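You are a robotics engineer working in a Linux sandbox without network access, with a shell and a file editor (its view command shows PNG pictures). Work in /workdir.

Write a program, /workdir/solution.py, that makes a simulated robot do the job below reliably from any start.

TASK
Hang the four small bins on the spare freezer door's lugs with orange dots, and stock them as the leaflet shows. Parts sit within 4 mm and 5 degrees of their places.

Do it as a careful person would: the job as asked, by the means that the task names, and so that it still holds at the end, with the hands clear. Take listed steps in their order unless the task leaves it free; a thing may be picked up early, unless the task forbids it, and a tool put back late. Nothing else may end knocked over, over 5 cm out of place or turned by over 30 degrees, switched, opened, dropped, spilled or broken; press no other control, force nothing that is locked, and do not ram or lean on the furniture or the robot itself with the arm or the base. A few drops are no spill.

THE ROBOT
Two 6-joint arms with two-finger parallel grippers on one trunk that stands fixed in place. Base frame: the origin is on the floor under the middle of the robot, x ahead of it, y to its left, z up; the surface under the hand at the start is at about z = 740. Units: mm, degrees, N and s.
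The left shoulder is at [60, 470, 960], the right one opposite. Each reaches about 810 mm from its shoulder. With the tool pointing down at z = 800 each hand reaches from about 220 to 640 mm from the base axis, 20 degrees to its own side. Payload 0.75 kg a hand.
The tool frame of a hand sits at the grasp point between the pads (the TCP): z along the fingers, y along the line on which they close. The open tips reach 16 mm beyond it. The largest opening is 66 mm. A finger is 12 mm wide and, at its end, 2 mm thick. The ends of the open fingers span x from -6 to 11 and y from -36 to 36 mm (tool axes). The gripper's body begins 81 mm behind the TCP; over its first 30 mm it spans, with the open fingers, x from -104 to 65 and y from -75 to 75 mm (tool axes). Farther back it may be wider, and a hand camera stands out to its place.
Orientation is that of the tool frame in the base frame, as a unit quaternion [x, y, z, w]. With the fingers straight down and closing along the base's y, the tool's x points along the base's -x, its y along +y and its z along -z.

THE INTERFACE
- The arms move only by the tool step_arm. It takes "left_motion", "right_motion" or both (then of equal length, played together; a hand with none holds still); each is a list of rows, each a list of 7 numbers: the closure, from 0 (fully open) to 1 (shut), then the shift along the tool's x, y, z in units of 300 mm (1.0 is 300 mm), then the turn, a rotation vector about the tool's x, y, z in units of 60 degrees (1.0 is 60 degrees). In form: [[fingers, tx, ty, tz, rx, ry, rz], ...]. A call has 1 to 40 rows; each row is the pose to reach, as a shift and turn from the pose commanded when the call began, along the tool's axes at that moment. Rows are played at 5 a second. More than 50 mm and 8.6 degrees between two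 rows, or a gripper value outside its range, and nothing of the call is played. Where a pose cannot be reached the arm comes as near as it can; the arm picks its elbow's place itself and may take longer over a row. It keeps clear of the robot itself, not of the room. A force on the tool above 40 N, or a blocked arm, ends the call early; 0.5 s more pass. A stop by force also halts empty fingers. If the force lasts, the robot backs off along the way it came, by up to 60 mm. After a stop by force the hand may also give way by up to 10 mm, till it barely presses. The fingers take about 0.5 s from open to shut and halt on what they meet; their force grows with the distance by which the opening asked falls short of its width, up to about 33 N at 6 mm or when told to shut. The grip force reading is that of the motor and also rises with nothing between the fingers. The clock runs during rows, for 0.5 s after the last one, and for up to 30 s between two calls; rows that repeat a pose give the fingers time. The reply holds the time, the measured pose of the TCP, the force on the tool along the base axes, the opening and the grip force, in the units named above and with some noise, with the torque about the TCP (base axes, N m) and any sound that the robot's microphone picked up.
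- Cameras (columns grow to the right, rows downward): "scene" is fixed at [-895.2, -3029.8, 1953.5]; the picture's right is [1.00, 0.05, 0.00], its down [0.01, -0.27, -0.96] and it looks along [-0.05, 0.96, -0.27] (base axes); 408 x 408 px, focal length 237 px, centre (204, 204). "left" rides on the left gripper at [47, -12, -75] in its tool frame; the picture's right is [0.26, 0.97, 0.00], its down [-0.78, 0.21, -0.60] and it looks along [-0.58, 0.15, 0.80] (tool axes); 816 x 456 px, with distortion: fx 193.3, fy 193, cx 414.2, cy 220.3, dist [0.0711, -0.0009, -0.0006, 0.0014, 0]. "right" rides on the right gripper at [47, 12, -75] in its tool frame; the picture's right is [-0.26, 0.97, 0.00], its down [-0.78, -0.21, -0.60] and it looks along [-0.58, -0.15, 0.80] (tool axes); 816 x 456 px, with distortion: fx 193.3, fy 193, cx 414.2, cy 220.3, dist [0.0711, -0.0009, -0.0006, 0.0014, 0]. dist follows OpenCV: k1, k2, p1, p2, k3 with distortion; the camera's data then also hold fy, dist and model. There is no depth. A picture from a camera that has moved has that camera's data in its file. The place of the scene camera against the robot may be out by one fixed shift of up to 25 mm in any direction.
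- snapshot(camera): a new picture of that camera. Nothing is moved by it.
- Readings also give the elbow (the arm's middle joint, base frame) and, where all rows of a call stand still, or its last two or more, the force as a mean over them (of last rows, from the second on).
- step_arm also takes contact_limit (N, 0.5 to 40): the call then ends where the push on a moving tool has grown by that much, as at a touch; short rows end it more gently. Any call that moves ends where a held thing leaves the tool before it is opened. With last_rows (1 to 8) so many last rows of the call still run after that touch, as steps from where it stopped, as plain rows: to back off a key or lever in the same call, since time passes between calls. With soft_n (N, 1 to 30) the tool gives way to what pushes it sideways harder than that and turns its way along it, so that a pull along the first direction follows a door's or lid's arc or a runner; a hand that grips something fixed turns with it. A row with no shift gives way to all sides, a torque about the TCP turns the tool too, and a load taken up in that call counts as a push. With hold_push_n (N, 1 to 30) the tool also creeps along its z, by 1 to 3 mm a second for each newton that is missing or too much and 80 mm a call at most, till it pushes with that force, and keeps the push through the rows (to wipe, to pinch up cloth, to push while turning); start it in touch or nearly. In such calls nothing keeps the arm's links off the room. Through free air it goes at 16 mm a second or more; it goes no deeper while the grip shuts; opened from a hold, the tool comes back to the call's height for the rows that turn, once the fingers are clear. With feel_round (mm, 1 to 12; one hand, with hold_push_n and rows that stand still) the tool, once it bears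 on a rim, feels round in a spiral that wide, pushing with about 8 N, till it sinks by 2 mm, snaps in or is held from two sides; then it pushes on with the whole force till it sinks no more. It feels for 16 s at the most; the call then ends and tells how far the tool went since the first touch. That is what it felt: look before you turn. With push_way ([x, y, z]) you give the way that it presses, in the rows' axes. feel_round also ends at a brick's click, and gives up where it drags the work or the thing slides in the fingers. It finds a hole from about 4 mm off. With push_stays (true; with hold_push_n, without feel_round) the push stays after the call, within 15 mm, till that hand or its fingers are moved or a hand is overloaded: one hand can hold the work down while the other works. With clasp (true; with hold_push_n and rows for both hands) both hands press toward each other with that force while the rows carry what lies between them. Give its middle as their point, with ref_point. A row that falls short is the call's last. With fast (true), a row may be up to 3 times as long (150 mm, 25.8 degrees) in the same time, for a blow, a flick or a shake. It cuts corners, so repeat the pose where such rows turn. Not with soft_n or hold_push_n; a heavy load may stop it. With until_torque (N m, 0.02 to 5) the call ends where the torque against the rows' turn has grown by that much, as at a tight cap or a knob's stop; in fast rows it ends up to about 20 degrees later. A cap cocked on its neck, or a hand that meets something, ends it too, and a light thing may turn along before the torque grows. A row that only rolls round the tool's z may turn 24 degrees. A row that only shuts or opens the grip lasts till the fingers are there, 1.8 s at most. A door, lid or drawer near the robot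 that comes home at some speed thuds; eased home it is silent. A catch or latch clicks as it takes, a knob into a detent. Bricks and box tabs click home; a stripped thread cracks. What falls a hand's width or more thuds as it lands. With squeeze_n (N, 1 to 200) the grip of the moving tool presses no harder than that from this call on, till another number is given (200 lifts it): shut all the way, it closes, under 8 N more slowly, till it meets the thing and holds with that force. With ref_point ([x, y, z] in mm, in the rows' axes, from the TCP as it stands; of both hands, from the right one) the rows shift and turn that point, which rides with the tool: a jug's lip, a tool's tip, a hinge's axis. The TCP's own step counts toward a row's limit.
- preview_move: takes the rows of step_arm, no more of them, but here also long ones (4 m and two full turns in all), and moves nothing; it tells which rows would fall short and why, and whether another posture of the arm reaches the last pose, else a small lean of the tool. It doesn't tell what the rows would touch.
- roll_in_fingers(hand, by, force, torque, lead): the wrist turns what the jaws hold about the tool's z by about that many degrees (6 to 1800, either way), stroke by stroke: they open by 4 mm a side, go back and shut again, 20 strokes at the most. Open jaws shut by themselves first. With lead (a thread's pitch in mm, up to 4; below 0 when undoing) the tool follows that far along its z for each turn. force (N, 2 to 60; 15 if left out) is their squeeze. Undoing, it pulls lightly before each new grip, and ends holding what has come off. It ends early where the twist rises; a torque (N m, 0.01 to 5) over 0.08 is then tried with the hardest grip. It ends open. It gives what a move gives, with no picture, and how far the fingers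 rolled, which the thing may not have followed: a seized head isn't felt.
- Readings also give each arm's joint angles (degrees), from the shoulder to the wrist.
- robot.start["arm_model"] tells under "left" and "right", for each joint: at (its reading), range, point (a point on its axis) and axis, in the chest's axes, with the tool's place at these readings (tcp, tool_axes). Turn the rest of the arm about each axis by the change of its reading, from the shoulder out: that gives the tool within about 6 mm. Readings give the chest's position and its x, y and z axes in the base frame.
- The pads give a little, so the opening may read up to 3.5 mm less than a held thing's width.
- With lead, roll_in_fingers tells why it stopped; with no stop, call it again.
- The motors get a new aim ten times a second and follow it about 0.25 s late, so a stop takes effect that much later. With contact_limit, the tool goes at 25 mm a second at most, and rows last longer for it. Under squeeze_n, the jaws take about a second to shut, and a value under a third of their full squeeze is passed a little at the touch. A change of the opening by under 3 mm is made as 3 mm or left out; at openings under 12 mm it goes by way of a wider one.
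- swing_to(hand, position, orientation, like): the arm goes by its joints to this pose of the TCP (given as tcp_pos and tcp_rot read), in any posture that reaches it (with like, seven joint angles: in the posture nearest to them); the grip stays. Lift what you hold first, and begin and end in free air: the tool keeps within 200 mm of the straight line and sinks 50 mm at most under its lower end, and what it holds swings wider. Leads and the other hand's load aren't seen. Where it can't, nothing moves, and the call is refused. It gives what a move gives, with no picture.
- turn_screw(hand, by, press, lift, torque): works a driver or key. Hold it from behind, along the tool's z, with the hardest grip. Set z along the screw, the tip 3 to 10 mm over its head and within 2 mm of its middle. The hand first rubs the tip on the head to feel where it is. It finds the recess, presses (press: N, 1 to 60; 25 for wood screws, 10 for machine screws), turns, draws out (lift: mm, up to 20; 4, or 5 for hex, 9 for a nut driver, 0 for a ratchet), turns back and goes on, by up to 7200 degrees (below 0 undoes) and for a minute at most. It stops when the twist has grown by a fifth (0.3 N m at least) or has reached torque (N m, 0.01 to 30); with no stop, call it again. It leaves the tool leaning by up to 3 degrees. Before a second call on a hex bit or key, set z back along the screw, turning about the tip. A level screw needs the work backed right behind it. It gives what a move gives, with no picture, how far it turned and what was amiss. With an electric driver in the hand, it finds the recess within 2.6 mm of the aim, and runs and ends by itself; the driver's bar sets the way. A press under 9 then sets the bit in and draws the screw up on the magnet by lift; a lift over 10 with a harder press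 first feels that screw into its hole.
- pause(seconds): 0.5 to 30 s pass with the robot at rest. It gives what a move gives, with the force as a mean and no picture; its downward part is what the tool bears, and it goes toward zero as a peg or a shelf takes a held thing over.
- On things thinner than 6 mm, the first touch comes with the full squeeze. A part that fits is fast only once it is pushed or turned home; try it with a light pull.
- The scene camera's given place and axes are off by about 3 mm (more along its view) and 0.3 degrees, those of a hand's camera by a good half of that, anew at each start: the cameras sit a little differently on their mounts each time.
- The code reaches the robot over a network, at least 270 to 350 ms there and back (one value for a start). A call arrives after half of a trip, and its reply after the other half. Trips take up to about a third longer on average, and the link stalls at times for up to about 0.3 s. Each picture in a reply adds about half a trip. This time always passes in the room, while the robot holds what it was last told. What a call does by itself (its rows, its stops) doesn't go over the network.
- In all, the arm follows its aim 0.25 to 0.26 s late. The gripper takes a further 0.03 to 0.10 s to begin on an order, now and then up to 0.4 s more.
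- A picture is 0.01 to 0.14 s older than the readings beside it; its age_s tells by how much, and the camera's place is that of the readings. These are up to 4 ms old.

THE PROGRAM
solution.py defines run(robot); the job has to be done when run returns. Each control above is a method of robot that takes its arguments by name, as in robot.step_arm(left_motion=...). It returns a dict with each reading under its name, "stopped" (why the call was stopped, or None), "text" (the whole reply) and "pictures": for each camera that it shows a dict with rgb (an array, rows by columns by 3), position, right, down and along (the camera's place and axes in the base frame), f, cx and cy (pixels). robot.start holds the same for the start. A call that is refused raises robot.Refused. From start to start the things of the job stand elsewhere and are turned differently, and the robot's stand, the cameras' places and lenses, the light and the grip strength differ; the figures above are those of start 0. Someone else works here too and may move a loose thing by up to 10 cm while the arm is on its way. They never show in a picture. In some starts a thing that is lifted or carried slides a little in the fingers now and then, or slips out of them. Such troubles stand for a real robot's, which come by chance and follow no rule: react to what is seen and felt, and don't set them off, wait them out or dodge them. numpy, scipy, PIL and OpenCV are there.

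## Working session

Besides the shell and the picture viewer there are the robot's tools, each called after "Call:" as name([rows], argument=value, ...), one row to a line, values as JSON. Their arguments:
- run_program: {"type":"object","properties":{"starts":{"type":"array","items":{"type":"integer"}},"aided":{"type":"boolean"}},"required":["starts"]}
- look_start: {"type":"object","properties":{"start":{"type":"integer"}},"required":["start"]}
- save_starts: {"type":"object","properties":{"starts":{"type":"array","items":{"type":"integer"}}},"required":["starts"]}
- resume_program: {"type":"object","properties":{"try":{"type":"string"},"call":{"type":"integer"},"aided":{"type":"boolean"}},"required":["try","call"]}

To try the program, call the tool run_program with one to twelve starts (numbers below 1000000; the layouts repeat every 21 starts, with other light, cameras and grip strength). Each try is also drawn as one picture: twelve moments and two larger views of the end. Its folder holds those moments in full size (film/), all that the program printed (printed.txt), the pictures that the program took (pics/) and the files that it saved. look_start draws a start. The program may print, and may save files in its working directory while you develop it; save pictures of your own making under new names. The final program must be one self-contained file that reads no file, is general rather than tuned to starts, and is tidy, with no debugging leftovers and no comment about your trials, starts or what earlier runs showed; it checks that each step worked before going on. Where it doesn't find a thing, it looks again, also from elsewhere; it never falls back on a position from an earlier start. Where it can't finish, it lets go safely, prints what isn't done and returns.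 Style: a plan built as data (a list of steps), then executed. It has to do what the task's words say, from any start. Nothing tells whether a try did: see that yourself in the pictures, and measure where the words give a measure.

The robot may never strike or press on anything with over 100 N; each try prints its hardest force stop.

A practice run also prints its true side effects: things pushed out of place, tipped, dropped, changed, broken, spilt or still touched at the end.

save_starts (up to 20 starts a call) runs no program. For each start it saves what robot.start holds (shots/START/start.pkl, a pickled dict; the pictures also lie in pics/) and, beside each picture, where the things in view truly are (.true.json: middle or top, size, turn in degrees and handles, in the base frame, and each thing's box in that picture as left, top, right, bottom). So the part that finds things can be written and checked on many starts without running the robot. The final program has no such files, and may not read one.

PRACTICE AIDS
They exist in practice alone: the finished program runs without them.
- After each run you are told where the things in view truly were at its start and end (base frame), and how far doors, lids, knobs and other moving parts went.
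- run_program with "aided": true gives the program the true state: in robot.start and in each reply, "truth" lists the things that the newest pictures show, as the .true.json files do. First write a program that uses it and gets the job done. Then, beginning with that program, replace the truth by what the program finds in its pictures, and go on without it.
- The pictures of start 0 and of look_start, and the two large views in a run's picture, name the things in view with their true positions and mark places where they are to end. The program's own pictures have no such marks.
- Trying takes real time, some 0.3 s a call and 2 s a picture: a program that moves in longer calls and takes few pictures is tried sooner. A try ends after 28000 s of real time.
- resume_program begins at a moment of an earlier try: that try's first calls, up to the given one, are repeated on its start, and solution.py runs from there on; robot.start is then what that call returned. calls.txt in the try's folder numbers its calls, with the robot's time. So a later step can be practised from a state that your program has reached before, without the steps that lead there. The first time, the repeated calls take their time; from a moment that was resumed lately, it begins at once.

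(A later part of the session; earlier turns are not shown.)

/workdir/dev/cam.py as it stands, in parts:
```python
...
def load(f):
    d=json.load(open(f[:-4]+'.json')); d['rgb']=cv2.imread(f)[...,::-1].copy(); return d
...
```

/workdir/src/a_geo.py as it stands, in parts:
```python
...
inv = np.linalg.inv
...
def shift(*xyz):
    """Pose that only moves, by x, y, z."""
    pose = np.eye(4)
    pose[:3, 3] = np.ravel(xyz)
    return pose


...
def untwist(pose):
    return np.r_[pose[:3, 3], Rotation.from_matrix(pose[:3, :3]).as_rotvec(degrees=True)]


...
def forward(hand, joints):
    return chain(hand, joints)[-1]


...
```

```bash
cd /workdir; ls; ls src dev runs; cat src/a_geo.py; cat dev/ex2.py; cat dev/build.py
```

```text
dev
pics
runs
shots
solution.py
src
start0
dev:
arm0.py
ba1.py
ba2.py
build.py
cam.py
ex1.py
ex2.py
fing.py
kin.py
leaf.py
leaf2.py
mont.py
poses1.pkl
rect1.py
truepose.py

runs:
002_start1
003_start1
004_start1
005_start1
006_start1
007_start1
008_start1
008_start10
008_start7

src:
a_geo.py
import itertools

import cv2
import numpy as np
from scipy.spatial.transform import Rotation

inv = np.linalg.inv
norm = np.linalg.norm


# ---------------------------------------------------------------- geometry

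def shift(*xyz):
    """Pose that only moves, by x, y, z."""
    pose = np.eye(4)
    pose[:3, 3] = np.ravel(xyz)
    return pose


def turn(axis, degrees):
    """Pose that only turns about the axis 'x', 'y' or 'z'."""
    k = "xyz".index(axis)
    i, j = (k + 1) % 3, (k + 2) % 3
    c, s = np.cos(np.radians(degrees)), np.sin(np.radians(degrees))
    pose = np.eye(4)
    pose[i, i], pose[i, j], pose[j, i], pose[j, j] = c, -s, s, c
    return pose


def twist(six):
    """Pose from a shift in mm and a rotation vector in degrees."""
    pose = shift(six[:3])
    pose[:3, :3] = cv2.Rodrigues(np.radians(np.asarray(six[3:6], float)))[0]
    return pose


def untwist(pose):
    return np.r_[pose[:3, 3], Rotation.from_matrix(pose[:3, :3]).as_rotvec(degrees=True)]


def apply(pose, points):
    return np.asarray(points, float) @ pose[:3, :3].T + pose[:3, 3]


def unit(vectors):
    return vectors / np.maximum(norm(vectors, axis=-1, keepdims=True), 1e-9)


def aim(position, heading, pitch, roll=0.0):
    """Tool pose; pitch 0 points down, pitch 90 points level along the heading."""
    return shift(position) @ turn("z", heading) @ turn("y", 180 - pitch) @ turn("z", roll)


def heading_of(pose):
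    return np.degrees(np.arctan2(pose[1, 0], pose[0, 0]))


def tilt_of(pose):
    return np.degrees(np.arccos(np.clip(pose[2, 2], -1, 1)))


def between(a, b, share):
    return a @ twist(untwist(inv(a) @ b) * share)


# -------------------------------------------------------------- kinematics

SHOULDER = {"left": np.array([60.0, 470, 960]), "right": np.array([60.0, -470, 960])}
MIRROR = {"left": -1, "right": 1}
JOINT_AXES = "zyyzyz"
LINKS = [(0, 0, 0), (0, 0, 0), (60, 0, 300), (0, 0, 200), (0, 0, 100), (0, 0, 105)]
WRIST_TO_TCP = 200.0
JOINT_LOW = np.array([-170, -100, 22, -170, 11, -170])
JOINT_HIGH = np.array([170, 67, 172, 170, 122, 170])


def chain(hand, joints):
    """Frames of the six joints and of the tool."""
    pose, frames = shift(SHOULDER[hand]), []
    for axis, link, angle in zip(JOINT_AXES, LINKS, joints):
        pose = pose @ shift(link) @ turn(axis, angle * MIRROR[hand] if axis == "z" else angle)
        frames.append(pose)
    return frames + [pose @ shift(0, 0, WRIST_TO_TCP - LINKS[5][2])]


def forward(hand, joints):
    return chain(hand, joints)[-1]


def inverse(hand, pose):
    """Joint angles for a tool pose, with elbow up and wrist unflipped; None if out of reach."""
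    wrist = pose[:3, 3] - WRIST_TO_TCP * pose[:3, 2] - SHOULDER[hand]
    upper, fore, knee = np.hypot(60, 300), 300.0, np.arctan2(60, 300)
    cosine = (wrist @ wrist - upper ** 2 - fore ** 2) / (2 * upper * fore)
    if abs(cosine) > 1:
        return None
    bend = np.arccos(cosine)
    yaw = np.arctan2(wrist[1], wrist[0])
    lean = (np.arctan2(np.hypot(*wrist[:2]), wrist[2]) - knee
            - np.arctan2(fore * np.sin(bend), upper + fore * np.cos(bend)))
    rest = (turn("z", np.degrees(yaw)) @ turn("y", np.degrees(lean + bend + knee))).T @ pose
    side = MIRROR[hand]
    return np.degrees([side * yaw, lean, bend + knee, side * np.arctan2(rest[1, 2], rest[0, 2]),
                       np.arccos(np.clip(rest[2, 2], -1, 1)),
                       side * np.arctan2(rest[2, 1], -rest[2, 0])])


def joint_room(joints):
    """Degrees left to the nearest joint limit; negative beyond one."""
    return -99.0 if joints is None else min((joints - JOINT_LOW).min(), (JOINT_HIGH - joints).min())
import pickle
def run(robot):
    log=[]; rng=np.random.default_rng(1)
    for h in ('left','right'):
        cmd=forward(h,np.delete(robot.start[h+'_joint angles'],2)); home=cmd
        robot.swing_to(hand=h,position=cmd[:3,3].tolist(),orientation=Rotation.from_matrix(cmd[:3,:3]).as_quat().tolist())
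        qc=inverse(h,cmd); sg=1 if h=='left' else -1
        def go(M,g):
            nonlocal cmd,qc
            q=inverse(h,M); n=int(max(2,np.ceil(np.abs(q-qc).max()/3.5)))
            Ms=[forward(h,qc+(q-qc)*k/n) for k in range(1,n+1)]
            while Ms:
                part,Ms=Ms[:38],Ms[38:]
                r=robot.step_arm(**{h+'_motion':[[g]+(untwist(inv(cmd)@m)/[300,300,300,60,60,60]).tolist() for m in part+[part[-1]]]}); cmd=part[-1]
                if r['stopped']: print(r['stopped'])
            qc=q; return r
        k=0
        while k<26:
            if h=='left': p=np.array([rng.uniform(380,520),rng.uniform(-50,330),rng.uniform(930,1120)])
            else: p=np.array([rng.uniform(380,520),rng.uniform(-220,60),rng.uniform(930,1120)])
            hd=np.degrees(np.arctan2(116-p[1],680-p[0]))+rng.uniform(-30,30)
            M=aim(p,hd,rng.uniform(15,70),rng.uniform(-25,25)); q=inverse(h,M)
            if joint_room(q)<3: continue
            path=[forward(h,qc+(q-qc)*t)[:3,3] for t in np.linspace(0,1,20)]
            if max(x[0] for x in path)>530 or min(x[2] for x in path)<920: continue
            r=go(M,[0,0.3,0.6,1][k%4]); k+=1
            log.append((h,q,r,robot.snapshot(camera=h)))
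        go(aim((300,sg*400,1150),0,0),0)
    pickle.dump((robot.start,log),open('log.pkl','wb'))
import sys,re
out=[]
for f in sys.argv[1:]:
    t=open(f).read()
    t=re.sub(r'^from [a-z]_\w+ import \*\n\n*','',t,flags=re.M)
    out.append(t.strip('\n'))
open('/workdir/solution.py','w').write('\n\n\n'.join(out)+'\n')
```

```bash
cd /workdir; cat dev/cam.py dev/ba1.py dev/mont.py dev/arm0.py; cat shots/1/pics/*scene.true.json | head -c 5000
```

```text
import numpy as np,cv2,json
from kin import *
def load(f):
    d=json.load(open(f[:-4]+'.json')); d['rgb']=cv2.imread(f)[...,::-1].copy(); return d
def K(p): return np.array([[p['f'],0,p['cx']],[0,p['fy'],p['cy']],[0,0,1.]])
def pose(p):
    R=np.c_[p['right'],p['down'],p['along']]; u,_,v=np.linalg.svd(R); return T(u@v,p['position'])
def rays(p,uv,C=None):
    C=pose(p) if C is None else C
    n=cv2.undistortPointsIter(np.array(uv,float).reshape(-1,1,2),K(p),np.array(p['dist'],float),None,None,(3,50,1e-9)).reshape(-1,2)
    d=np.c_[n,np.ones(len(n))]@C[:3,:3].T
    return d/np.linalg.norm(d,axis=1)[:,None]
def proj(p,X,C=None):
    C=pose(p) if C is None else C
    c=(np.asarray(X,float)-C[:3,3])@C[:3,:3]
    z=np.maximum(c[...,2],1e-3); x=c[...,0]/z; y=c[...,1]/z; k1,k2,p1,p2,k3=p['dist']; r=x*x+y*y
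    g=1+k1*r+k2*r*r+k3*r**3
    u=p['f']*(x*g+2*p1*x*y+p2*(r+2*x*x))+p['cx']; v=p['fy']*(y*g+p1*(r+2*y*y)+2*p2*x*y)+p['cy']
    bad=(c[...,2]<1)|(r>9)
    return np.stack([np.where(bad,-1e4,u),np.where(bad,-1e4,v)],-1)
def tri(obs):
    A=np.zeros((3,3)); b=np.zeros(3)
    for o,d in obs: P=np.eye(3)-np.outer(d,d); A+=P; b+=P@o
    return np.linalg.solve(A,b)
def warp(p,X,C=None):
    uv=proj(p,X,C).astype(np.float32); return cv2.remap(p['rgb'],uv[...,0],uv[...,1],cv2.INTER_CUBIC)
from cam import *
import pickle
from scipy.optimize import least_squares
np.set_printoptions(suppress=True,precision=1,linewidth=160)
l=pickle.load(open('../runs/005_start1/log.pkl','rb'))
def dots(p):
    im=p['rgb'].astype(float); r,g,b=im[...,0],im[...,1],im[...,2]
    m=((r>1.45*g)&(r>1.7*b)&(r>70)&(g>0.9*b)).astype(np.uint8)
    n,lab,st,c=cv2.connectedComponentsWithStats(m); out=[]
    for i in range(1,n):
        if 6<=st[i,4]<900 and st[i,4]>0.5*st[i,2]*st[i,3]:
            k=(lab==i).astype(np.uint8); ring=(cv2.dilate(k,np.ones((9,9)))>0)&~(cv2.dilate(k,np.ones((5,5)))>0)
            v=im[ring]; md=np.median(v,0)
            if md[2]>0.85*md[0] and md.min()>70 and (v.max(1)<55).mean()<0.05: out.append((c[i,0],c[i,1],st[i,4]))
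    return np.array(out)
for i in range(6,29):
    n,h,M,r,s=l[i]; p=list(s['pictures'].values())[0]; d=dots(p)
    if not len(d): print(i); continue
    C=pose(p); D=rays(p,d[:,:2]); X=C[:3,3]+D*((640-C[0,3])/D[:,0])[:,None]
    print(i,' '.join(f'({x[1]:.0f},{x[2]:.0f})' for x in X))
import cv2,sys,numpy as np
# mont.py out cols scale rot180 files...
out,cols,sc,rot=sys.argv[1],int(sys.argv[2]),float(sys.argv[3]),int(sys.argv[4])
ims=[]
for f in sys.argv[5:]:
    im=cv2.imread(f)
    if rot: im=im[::-1,::-1]
    im=cv2.resize(im,None,fx=sc,fy=sc,interpolation=cv2.INTER_CUBIC if sc>1 else cv2.INTER_AREA)
    cv2.putText(im,f.split('/')[-1][:-4],(4,16),0,0.5,(0,255,255),1)
    ims.append(im)
while len(ims)%cols: ims.append(ims[0]*0)
cv2.imwrite(out,np.vstack([np.hstack(ims[i:i+cols]) for i in range(0,len(ims),cols)]))
import pickle
np.set_printoptions(suppress=True,precision=2,linewidth=160)
inv=np.linalg.inv
class Arm:
    def __init__(s,robot,h):
        s.r=robot; s.h=h; s.last=robot.start; s.cmd=None; s.g=0.; s.log=[]
    def q(s): return np.delete(s.last[s.h+'_joint angles'],2)
    def M(s): return T(Rot.from_quat(s.last[s.h+'_tcp_rot']).as_matrix(),s.last[s.h+'_tcp_pos'])
    def solve(s,M,near=None):
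        near=s.q() if near is None else near
        return min([q for q in ik(s.h,M) if ok(q)],key=lambda q:np.abs(q-near).max())
    def swing(s,M):
        q=s.solve(M); s.last=s.r.swing_to(hand=s.h,position=M[:3,3].tolist(),orientation=Rot.from_matrix(M[:3,:3]).as_quat().tolist(),like=np.insert(q,2,0).tolist()); s.cmd=M; s.qc=q
        s.log.append(('swing',s.qc,s.last))
    def rows(s,Ms,**kw):
        rows=[]
        for M in Ms:
            D=inv(s.cmd)@M; rows.append([s.g]+(D[:3,3]/300).tolist()+(np.degrees(Rot.from_matrix(D[:3,:3]).as_rotvec())/60).tolist())
        s.last=s.r.step_arm(**{s.h+'_motion':rows},**kw); s.cmd=Ms[-1]; s.qc=s.solve(s.cmd,s.qc)
        if s.last['stopped']: print('STOP',s.last['stopped'])
        s.log.append(('rows',s.qc,{k:v for k,v in s.last.items() if k!='pictures'}))
    def line(s,M,step=25,hold=1,**kw):
        D=inv(s.cmd)@M; rv=Rot.from_matrix(D[:3,:3]).as_rotvec(); n=int(max(1,np.ceil(np.linalg.norm(D[:3,3])/step),np.ceil(np.degrees(np.linalg.norm(rv))/(step/4))))
        s.rows([s.cmd@T(Rot.from_rotvec(rv*k/n).as_matrix(),D[:3,3]*k/n) for k in range(1,n+1)]+[M]*hold,**kw)
{"time_s": 0.0, "things": [{"name": "small door bin", "centre": [397.0, 451.0, 774.0], "size": [193.0, 84.0, 60.0], "yaw": -90.0, "tilt": 0, "foot_top_z": [744.0, 804.0]}, {"name": "small door bin", "centre": [397.0, 239.0, 774.0], "size": [193.0, 84.0, 60.0], "yaw": -90.0, "tilt": 0, "foot_top_z": [744.0, 804.0]}, {"name": "small door bin", "centre": [503.0, 451.0, 774.0], "size": [193.0, 84.0, 60.0], "yaw": -90.0, "tilt": 0, "foot_top_z": [744.0, 804.0]}, {"name": "small door bin", "centre": [503.0, 239.0, 774.0], "size": [193.0, 84.0, 60.0], "yaw": -90.0, "tilt": 0, "foot_top_z": [744.0, 804.0]}, {"name": "peach nectar can", "centre": [399.0, 35.0, 793.0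], "size": [52.0, 52.0, 98.0], "yaw": -110.0, "tilt": 0, "foot_top_z": [744.0, 842.0]}, {"name": "peach nectar can", "centre": [399.0, -49.0, 793.0], "size": [52.0, 52.0, 98.0], "yaw": -85.0, "tilt": 0, "foot_top_z": [744.0, 842.0], "box": [320, 220, 326, 227]}, {"name": "peach nectar can", "centre": [399.0, -133.0, 793.0], "size": [52.0, 52.0, 98.0], "yaw": -60.0, "tilt": 0, "foot_top_z": [744.0, 842.0], "box": [324, 222, 329, 230]}, {"name": "lemon ice carton", "centre": [399.0, -233.0, 790.0], "size": [76.0, 42.0, 92.0], "yaw": -87.0, "tilt": 0, "foot_top_z": [744.0, 836.0], "box": [327, 226, 335, 234]}, {"name": "lemon ice carton", "centre": [484.0, -243.0, 790.0], "size": [76.0, 42.0, 92.0], "yaw": 25.0, "tilt": 0, "foot_top_z": [744.0, 836.0], "box": [334, 226, 342, 234]}, {"name": "freeze pop box", "centre": [499.0, -35.0, 793.0], "size": [158.0, 46.0, 98.0], "yaw": -88.0, "tilt": 0, "foot_top_z": [744.0, 842.0], "box": [325, 217, 335, 227]}, {"name": "blue t-shirt", "centre": [490.0, -495.0, 779.0], "corners": [[381.0, -427.0, 748.0], [462.0, -595.0, 750.0], [590.0, -559.0, 752.0], [528.0, -410.0, 754.0]], "top_z": 872.0, "own_corners": [[409.0, -490.0, 746.0], [485.0, -472.0, 745.0], [506.0, -593.0, 745.0], [429.0, -422.0, 747.0]], "lies_open": 0.17, "neck": [582.0, -548.0, 746.0], "box": [342, 234, 362, 246]}, {"name": "white tub", "centre": [481.0, -505.0, 777.0], "size": [300.0, 230.0, 75.0], "yaw": -90.0, "tilt": 0, "foot_top_z": [740.0, 815.0], "box": [334, 233, 369, 252]}, {"name": "spare freezer door", "centre": [685.0, 116.0, 981.0], "size": [480.0, 230.0, 482.0], "yaw": -90.0, "tilt": 0, "foot_top_z": [740.0, 1222.0], "box": [320, 186, 357, 228]}]}
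```

View /workdir/start0/pics/000_left.png

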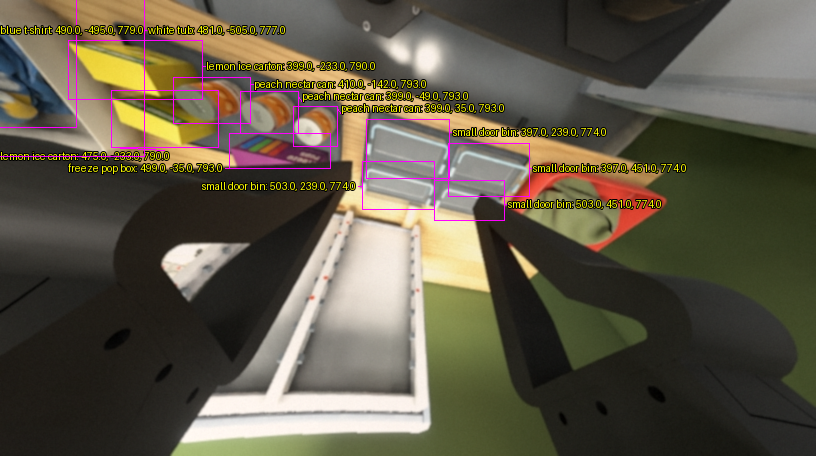

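```bash
cd /workdir; ls runs/008_start1 runs/008_start1/pics | head -30; ls runs/008_start1/pics | wc -l; ls pics | head -50; python3 - <<'E'
import pickle
s,l=pickle.load(open('runs/008_start1/log.pkl','rb'))
print(s.keys()); print(l[0][2].keys()); print(l[0][3].keys()); print(l[0][2]['pictures'].keys()); p=l[0][3]['pictures']['left']; print({k:v for k,v in p.items() if k!='rgb'})
print(l[0][2]['text'])
for t in l[3][3]['truth']: print(t)
E
```

```text
runs/008_start1:
calls.txt
film
film.png
log.pkl
pics
printed.txt
solution.py

runs/008_start1/pics:
000_left.json
000_left.png
000_right.json
000_right.png
000_scene.json
000_scene.png
004_left.json
004_left.png
006_left.json
006_left.png
009_left.json
009_left.png
011_left.json
011_left.png
014_left.json
014_left.png
017_left.json
017_left.png
019_left.json
019_left.png
110
e00.png
e01.png
e02.png
e03.png
e04.png
e05.png
e06.png
e07.png
e08.png
e09.png
e10.png
e11.png
e12.png
e13.png
e14.png
e15.png
e16.png
e17.png
e18.png
e19.png
e20.png
e21.png
e22.png
e23.png
e24.png
e25.png
e26.png
e27.png
e28.png
e29.png
e30.png
lf2.png
lf3.png
lf4.png
m.png
m2.png
m3.png
dict_keys(['stopped', 'text', 't', 'left_tcp_pos', 'left_tcp_rot', 'left_wrist_force', 'left_moment', 'left_grip_width', 'left_gripper_force', 'left_joint angles', 'left_elbow', 'right_tcp_pos', 'right_tcp_rot', 'right_wrist_force', 'right_moment', 'right_grip_width', 'right_gripper_force', 'right_joint angles', 'right_elbow', 'chest position', 'chest axes', 'truth', 'pictures', 'arm_model'])
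dict_keys(['stopped', 'text', 't', 'left_tcp_pos', 'left_tcp_rot', 'left_wrist_force', 'left_moment', 'left_grip_width', 'left_gripper_force', 'left_joint angles', 'left_elbow', 'right_tcp_pos', 'right_tcp_rot', 'right_wrist_force', 'right_moment', 'right_grip_width', 'right_gripper_force', 'right_joint angles', 'right_elbow', "left joints allow a turn about the tool's z of", 'chest position', 'chest axes', 'truth', 'pictures'])
dict_keys(['stopped', 'text', 'taken', 'truth', 'pictures'])
dict_keys([])
{'position': array([368.9, 311.7, 987.6]), 'right': array([-0.0411,  0.9856, -0.1642]), 'down': array([0.4001, 0.1668, 0.9012]), 'along': array([ 0.9155, -0.0288, -0.4011]), 'f': 193.3, 'cx': 414.2, 'cy': 220.3, 'fy': 193.0, 'dist': array([ 0.0711, -0.0009, -0.0006,  0.0014,  0.    ]), 'model': 'radial', 'age_s': 0.093}
t: 7.1
left_tcp_pos: [449.0, 309.4, 946.4]
left_tcp_rot: [0.083, 0.961, -0.041, 0.261]
left_wrist_force: [7.3, -4.2, -0.7]
left_moment: [-0.04, 0.15, 0.13]
left_grip_width: 66.1
left_gripper_force: 0.1
left_joint angles: [25.2, -0.6, 0.0, 119.0, -10.9, 32.0, 22.9]
left_elbow: [111.2, 445.9, 1261.0]
right_tcp_pos: [300.4, -469.6, 1156.2]
right_tcp_rot: [-0.003, 1.0, -0.001, -0.008]
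right_wrist_force: [0.5, -0.7, 0.9]
right_moment: [0.06, 0.08, 0.03]
right_grip_width: 66.1
right_gripper_force: 0.1
right_joint angles: [0.1, -19.1, 0.0, 91.0, -0.1, 109.0, -0.2]
right_elbow: [18.0, -470.0, 1263.0]
left joints allow a turn about the tool's z of: [200.0, -150.0]
chest position: [-0.1, -0.1, 960.0]
chest axes: [[1.0, 0.0, 0.0], [0.0, 1.0, 0.0], [0.0, 0.0, 1.0]]
{'name': 'small door bin', 'centre': [397.0, 451.0, 774.0], 'size': [193.0, 84.0, 60.0], 'yaw': -90.0, 'tilt': 0, 'foot_top_z': [744.0, 804.0]}
{'name': 'small door bin', 'centre': [397.0, 239.0, 774.0], 'size': [193.0, 84.0, 60.0], 'yaw': -90.0, 'tilt': 0, 'foot_top_z': [744.0, 804.0]}
{'name': 'small door bin', 'centre': [503.0, 451.0, 774.0], 'size': [193.0, 84.0, 60.0], 'yaw': -90.0, 'tilt': 0, 'foot_top_z': [744.0, 804.0]}
{'name': 'small door bin', 'centre': [503.0, 239.0, 774.0], 'size': [193.0, 84.0, 60.0], 'yaw': -90.0, 'tilt': 0, 'foot_top_z': [744.0, 804.0]}
{'name': 'peach nectar can', 'centre': [399.0, 35.0, 793.0], 'size': [52.0, 52.0, 98.0], 'yaw': -110.0, 'tilt': 0, 'foot_top_z': [744.0, 842.0]}
{'name': 'peach nectar can', 'centre': [399.0, -49.0, 793.0], 'size': [52.0, 52.0, 98.0], 'yaw': -85.0, 'tilt': 0, 'foot_top_z': [744.0, 842.0]}
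{'name': 'peach nectar can', 'centre': [399.0, -133.0, 793.0], 'size': [52.0, 52.0, 98.0], 'yaw': -60.0, 'tilt': 0, 'foot_top_z': [744.0, 842.0]}
{'name': 'lemon ice carton', 'centre': [399.0, -233.0, 790.0], 'size': [76.0, 42.0, 92.0], 'yaw': -87.0, 'tilt': 0, 'foot_top_z': [744.0, 836.0]}
{'name': 'lemon ice carton', 'centre': [484.0, -243.0, 790.0], 'size': [76.0, 42.0, 92.0], 'yaw': 25.0, 'tilt': 0, 'foot_top_z': [744.0, 836.0]}
{'name': 'freeze pop box', 'centre': [499.0, -35.0, 793.0], 'size': [158.0, 46.0, 98.0], 'yaw': -88.0, 'tilt': 0, 'foot_top_z': [744.0, 842.0]}
{'name': 'spare freezer door', 'centre': [685.0, 116.0, 981.0], 'size': [480.0, 230.0, 482.0], 'yaw': -90.0, 'tilt': 0, 'foot_top_z': [740.0, 1222.0]}
{'name': 'stock tray', 'centre': [451.0, -105.0, 747.0], 'size': [360.0, 200.0, 14.0], 'yaw': -90.0, 'tilt': 0, 'foot_top_z': [740.0, 754.0]}
{'name': 'blue t-shirt', 'centre': [490.0, -495.0, 779.0], 'corners': [[381.0, -427.0, 748.0], [462.0, -595.0, 750.0], [590.0, -559.0, 752.0], [528.0, -410.0, 754.0]], 'top_z': 872.0, 'own_corners': [[409.0, -490.0, 746.0], [485.0, -472.0, 745.0], [506.0, -593.0, 745.0], [429.0, -422.0, 747.0]], 'lies_open': 0.17, 'neck': [582.0, -548.0, 746.0]}
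{'name': 'white tub', 'centre': [481.0, -505.0, 777.0], 'size': [300.0, 230.0, 75.0], 'yaw': -90.0, 'tilt': 0, 'foot_top_z': [740.0, 815.0]}
{'name': 'bin tray', 'centre': [451.0, 345.0, 747.0], 'size': [430.0, 220.0, 14.0], 'yaw': -90.0, 'tilt': 0, 'foot_top_z': [740.0, 754.0]}
```

```bash
cd /workdir; f=$(ls runs/008_start1/pics/*_left.png | sed -n 2,7p); python3 dev/mont.py pics/m.png 2 1 1 $f
```

```text
(no output)
```

View /workdir/pics/m.png

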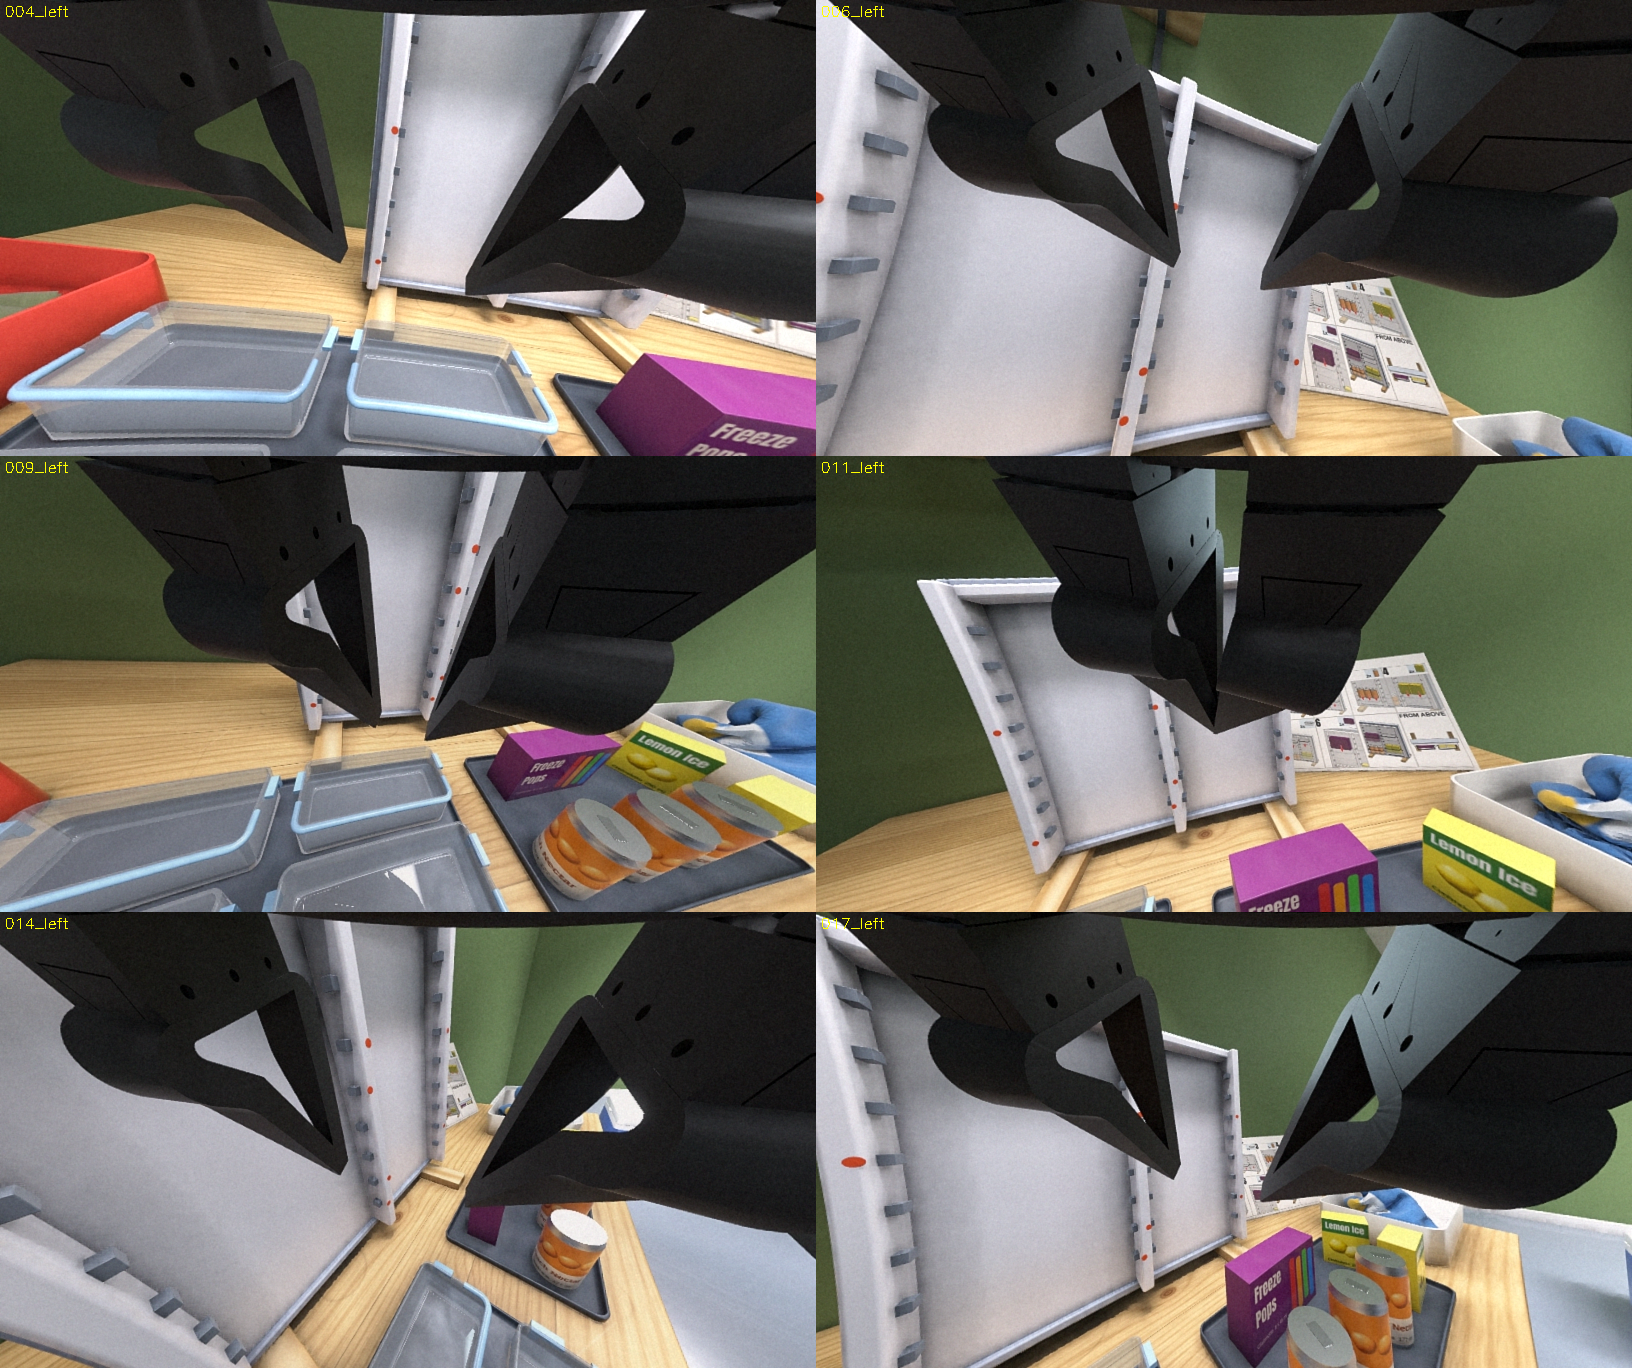

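View /workdir/pics/lf4.png

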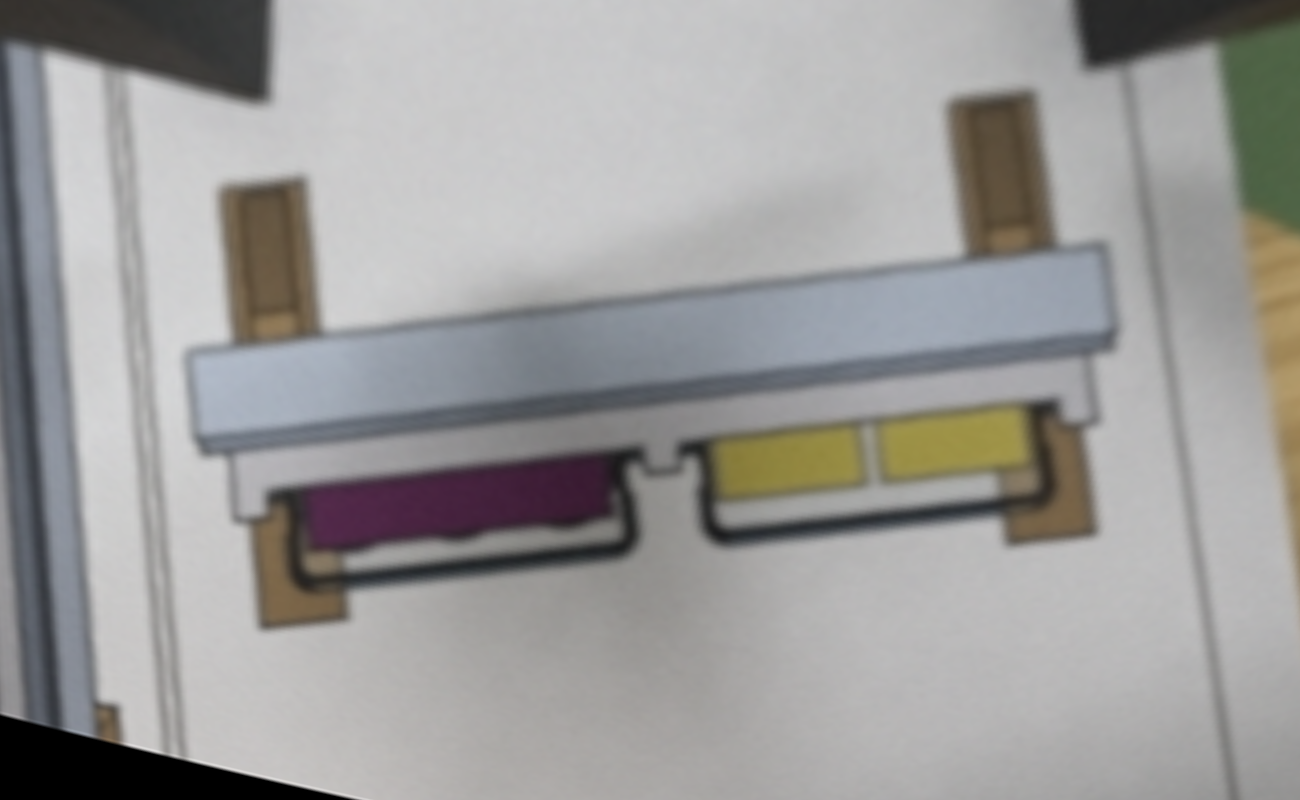

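View /workdir/pics/lf2.png

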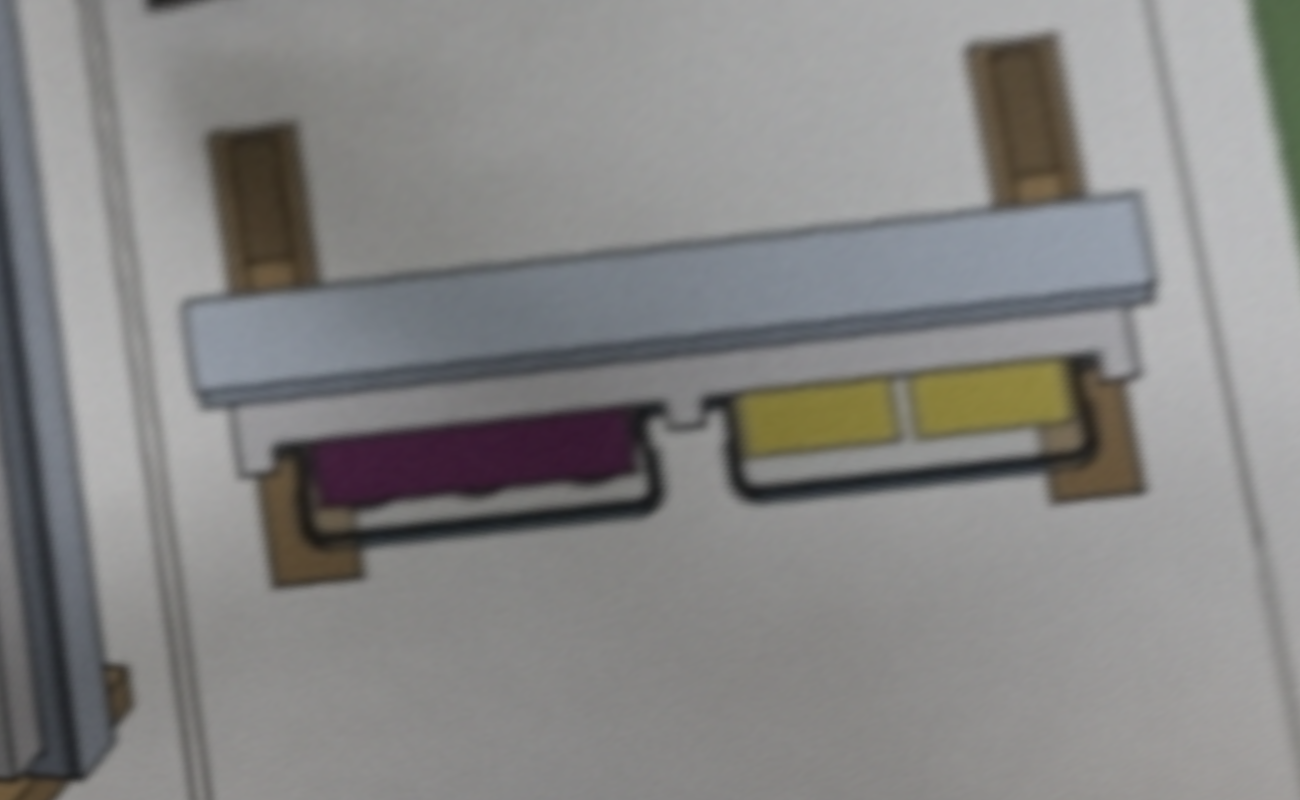

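View /workdir/start0/pics/000_scene.png

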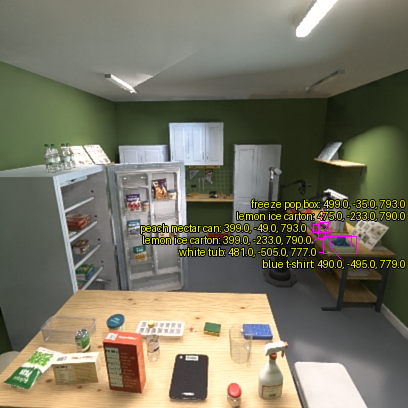

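View /workdir/start0/pics/000_right.png

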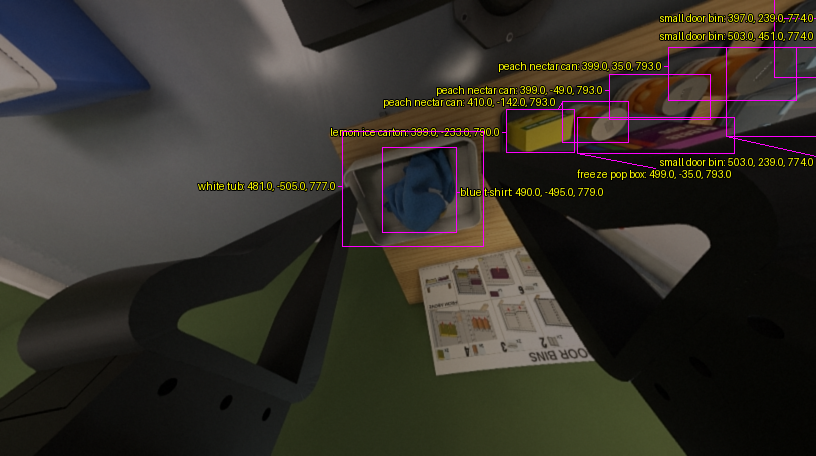

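```bash
cd /workdir/dev; cat > k1.py <<'E'
import sys; sys.path.insert(0,'../src')
from a_geo import *
import pickle
from scipy.optimize import least_squares
np.set_printoptions(suppress=True,precision=2,linewidth=170)
def campose(p):
    R=np.c_[p['right'],p['down'],p['along']]; u,_,v=np.linalg.svd(R); M=np.eye(4); M[:3,:3]=u@v; M[:3,3]=p['position']; return M
def tcp(r,h):
    M=shift(r[h+'_tcp_pos']); M[:3,:3]=Rotation.from_quat(r[h+'_tcp_rot']).as_matrix(); return M
def projc(p,c):
    z=np.maximum(c[...,2],1e-3); x=c[...,0]/z; y=c[...,1]/z; k1,k2,p1,p2,k3=p['dist']; r=np.minimum(x*x+y*y,12)
    g=1+k1*r+k2*r*r
    return np.stack([p['f']*(x*g+2*p1*x*y+p2*(r+2*x*x))+p['cx'],p['fy']*(y*g+p1*(r+2*y*y)+2*p2*x*y)+p['cy']],-1)
def dots(p):
    im=cv2.GaussianBlur(p['rgb'].astype(np.float32),(0,0),0.6)+1; r,g,b=im[...,0],im[...,1],im[...,2]
    red=(r-(g+b)/2)/(r+g+b)
    m=((r>1.4*g)&(r>1.55*b)&(r>35)&(g>0.85*b)).astype(np.uint8)
    n,lab,st,c=cv2.connectedComponentsWithStats(m); out=[]
    for i in range(1,n):
        x,y,w,h,a=st[i]
        if 4<=a<1500 and a>0.4*w*h and x>4 and y>4 and x+w<812 and y+h<452:
            sl=np.s_[y-4:y+h+4,x-4:x+w+4]; k=(lab[sl]==i).astype(np.uint8); near=cv2.dilate(k,np.ones((5,5)))>0; ring=(cv2.dilate(k,np.ones((7,7)))>0)&~near
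            v=im[sl][ring]; md=np.median(v,0)
            if md[2]>0.75*md[0] and md.min()>35 and (v.max(1)<0.4*md.max()).mean()<0.03:
                d=(r-(g*md[0]/md[1]+b*md[0]/md[2])/2)[sl]; wt=np.clip(d/np.percentile(d[k>0],75)-0.15,0,0.7)*near
                yy,xx=np.mgrid[sl]; out.append(((wt*xx).sum()/wt.sum(),(wt*yy).sum()/wt.sum(),a))
    return np.array(out).reshape(-1,3)
if __name__=='__main__':
  D={}
  for s in (1,7,10):
    st,l=pickle.load(open(f'../runs/008_start{s}/log.pkl','rb'))
    door=[t for t in st['truth'] if 'door' in t['name'] and 'spare' in t['name']][0]; print(door)
    for h in ('left','right'):
        L=[]
        for hh,qc,r,sn in l:
            if hh!=h: continue
            p=sn['pictures'][h]; L.append(dict(qc=qc,q=np.delete(r[h+'_joint angles'],2),C=campose(p),M=tcp(r,h),d=dots(p),p={k:v for k,v in p.items() if k!='rgb'},w=r[h+'_grip_width']))
        D[s,h]=(np.array(door['centre']),L); print(s,h,[len(x['d']) for x in L])
        mt=np.array([untwist(inv(inv(L[0]['M'])@L[0]['C'])@inv(x['M'])@x['C']) for x in L]); print(' mount spread',mt.std(0), untwist(inv(L[0]['M'])@L[0]['C']))
        mt=np.array([untwist(inv(forward(h,x['q']))@x['M']) for x in L]); print(' fk',mt.mean(0),mt.std(0))
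  pickle.dump(D,open('k1.pkl','wb'))
E
python3 k1.py
```

```text
{'name': 'spare freezer door', 'centre': [685.0, 116.0, 981.0], 'size': [480.0, 230.0, 482.0], 'yaw': -90.0, 'tilt': 0, 'foot_top_z': [740.0, 1222.0]}
1 left [2, 4, 7, 8, 6, 8, 5, 5, 4, 6, 7, 7, 9, 3, 7, 5, 6, 6, 8, 8, 9, 6, 7, 2, 11, 12]
 mount spread [0.23 0.39 0.51 0.09 0.06 0.06] [ 47.46 -13.69 -75.36 -31.19 -24.09  72.5 ]
 fk [ 0.17  0.19 -0.45  0.01 -0.05 -0.05] [0.4  0.33 0.25 0.06 0.05 0.06]
1 right [4, 4, 4, 2, 3, 6, 1, 4, 5, 5, 4, 7, 2, 3, 4, 2, 4, 2, 4, 3, 4, 4, 1, 2, 3, 5]
 mount spread [0.32 0.34 0.32 0.07 0.05 0.04] [ 47.56  13.58 -74.35 -25.63 -33.39 100.79]
 fk [ 0.1   0.06 -0.6  -0.02 -0.05  0.05] [0.36 0.42 0.3  0.04 0.07 0.07]Traceback (most recent call last):
  File "/workdir/dev/k1.py", line 32, in <module>
    door=[t for t in st['truth'] if 'door' in t['name'] and 'spare' in t['name']][0]; print(door)
         ~~~~~~~~~~~~~~~~~~~~~~~~~~~~~~~~~~~~~~~~~~~~~~~~~~~~~~~~~~~~~~~~~~~~~~~~^^^
IndexError: list index out of range
```

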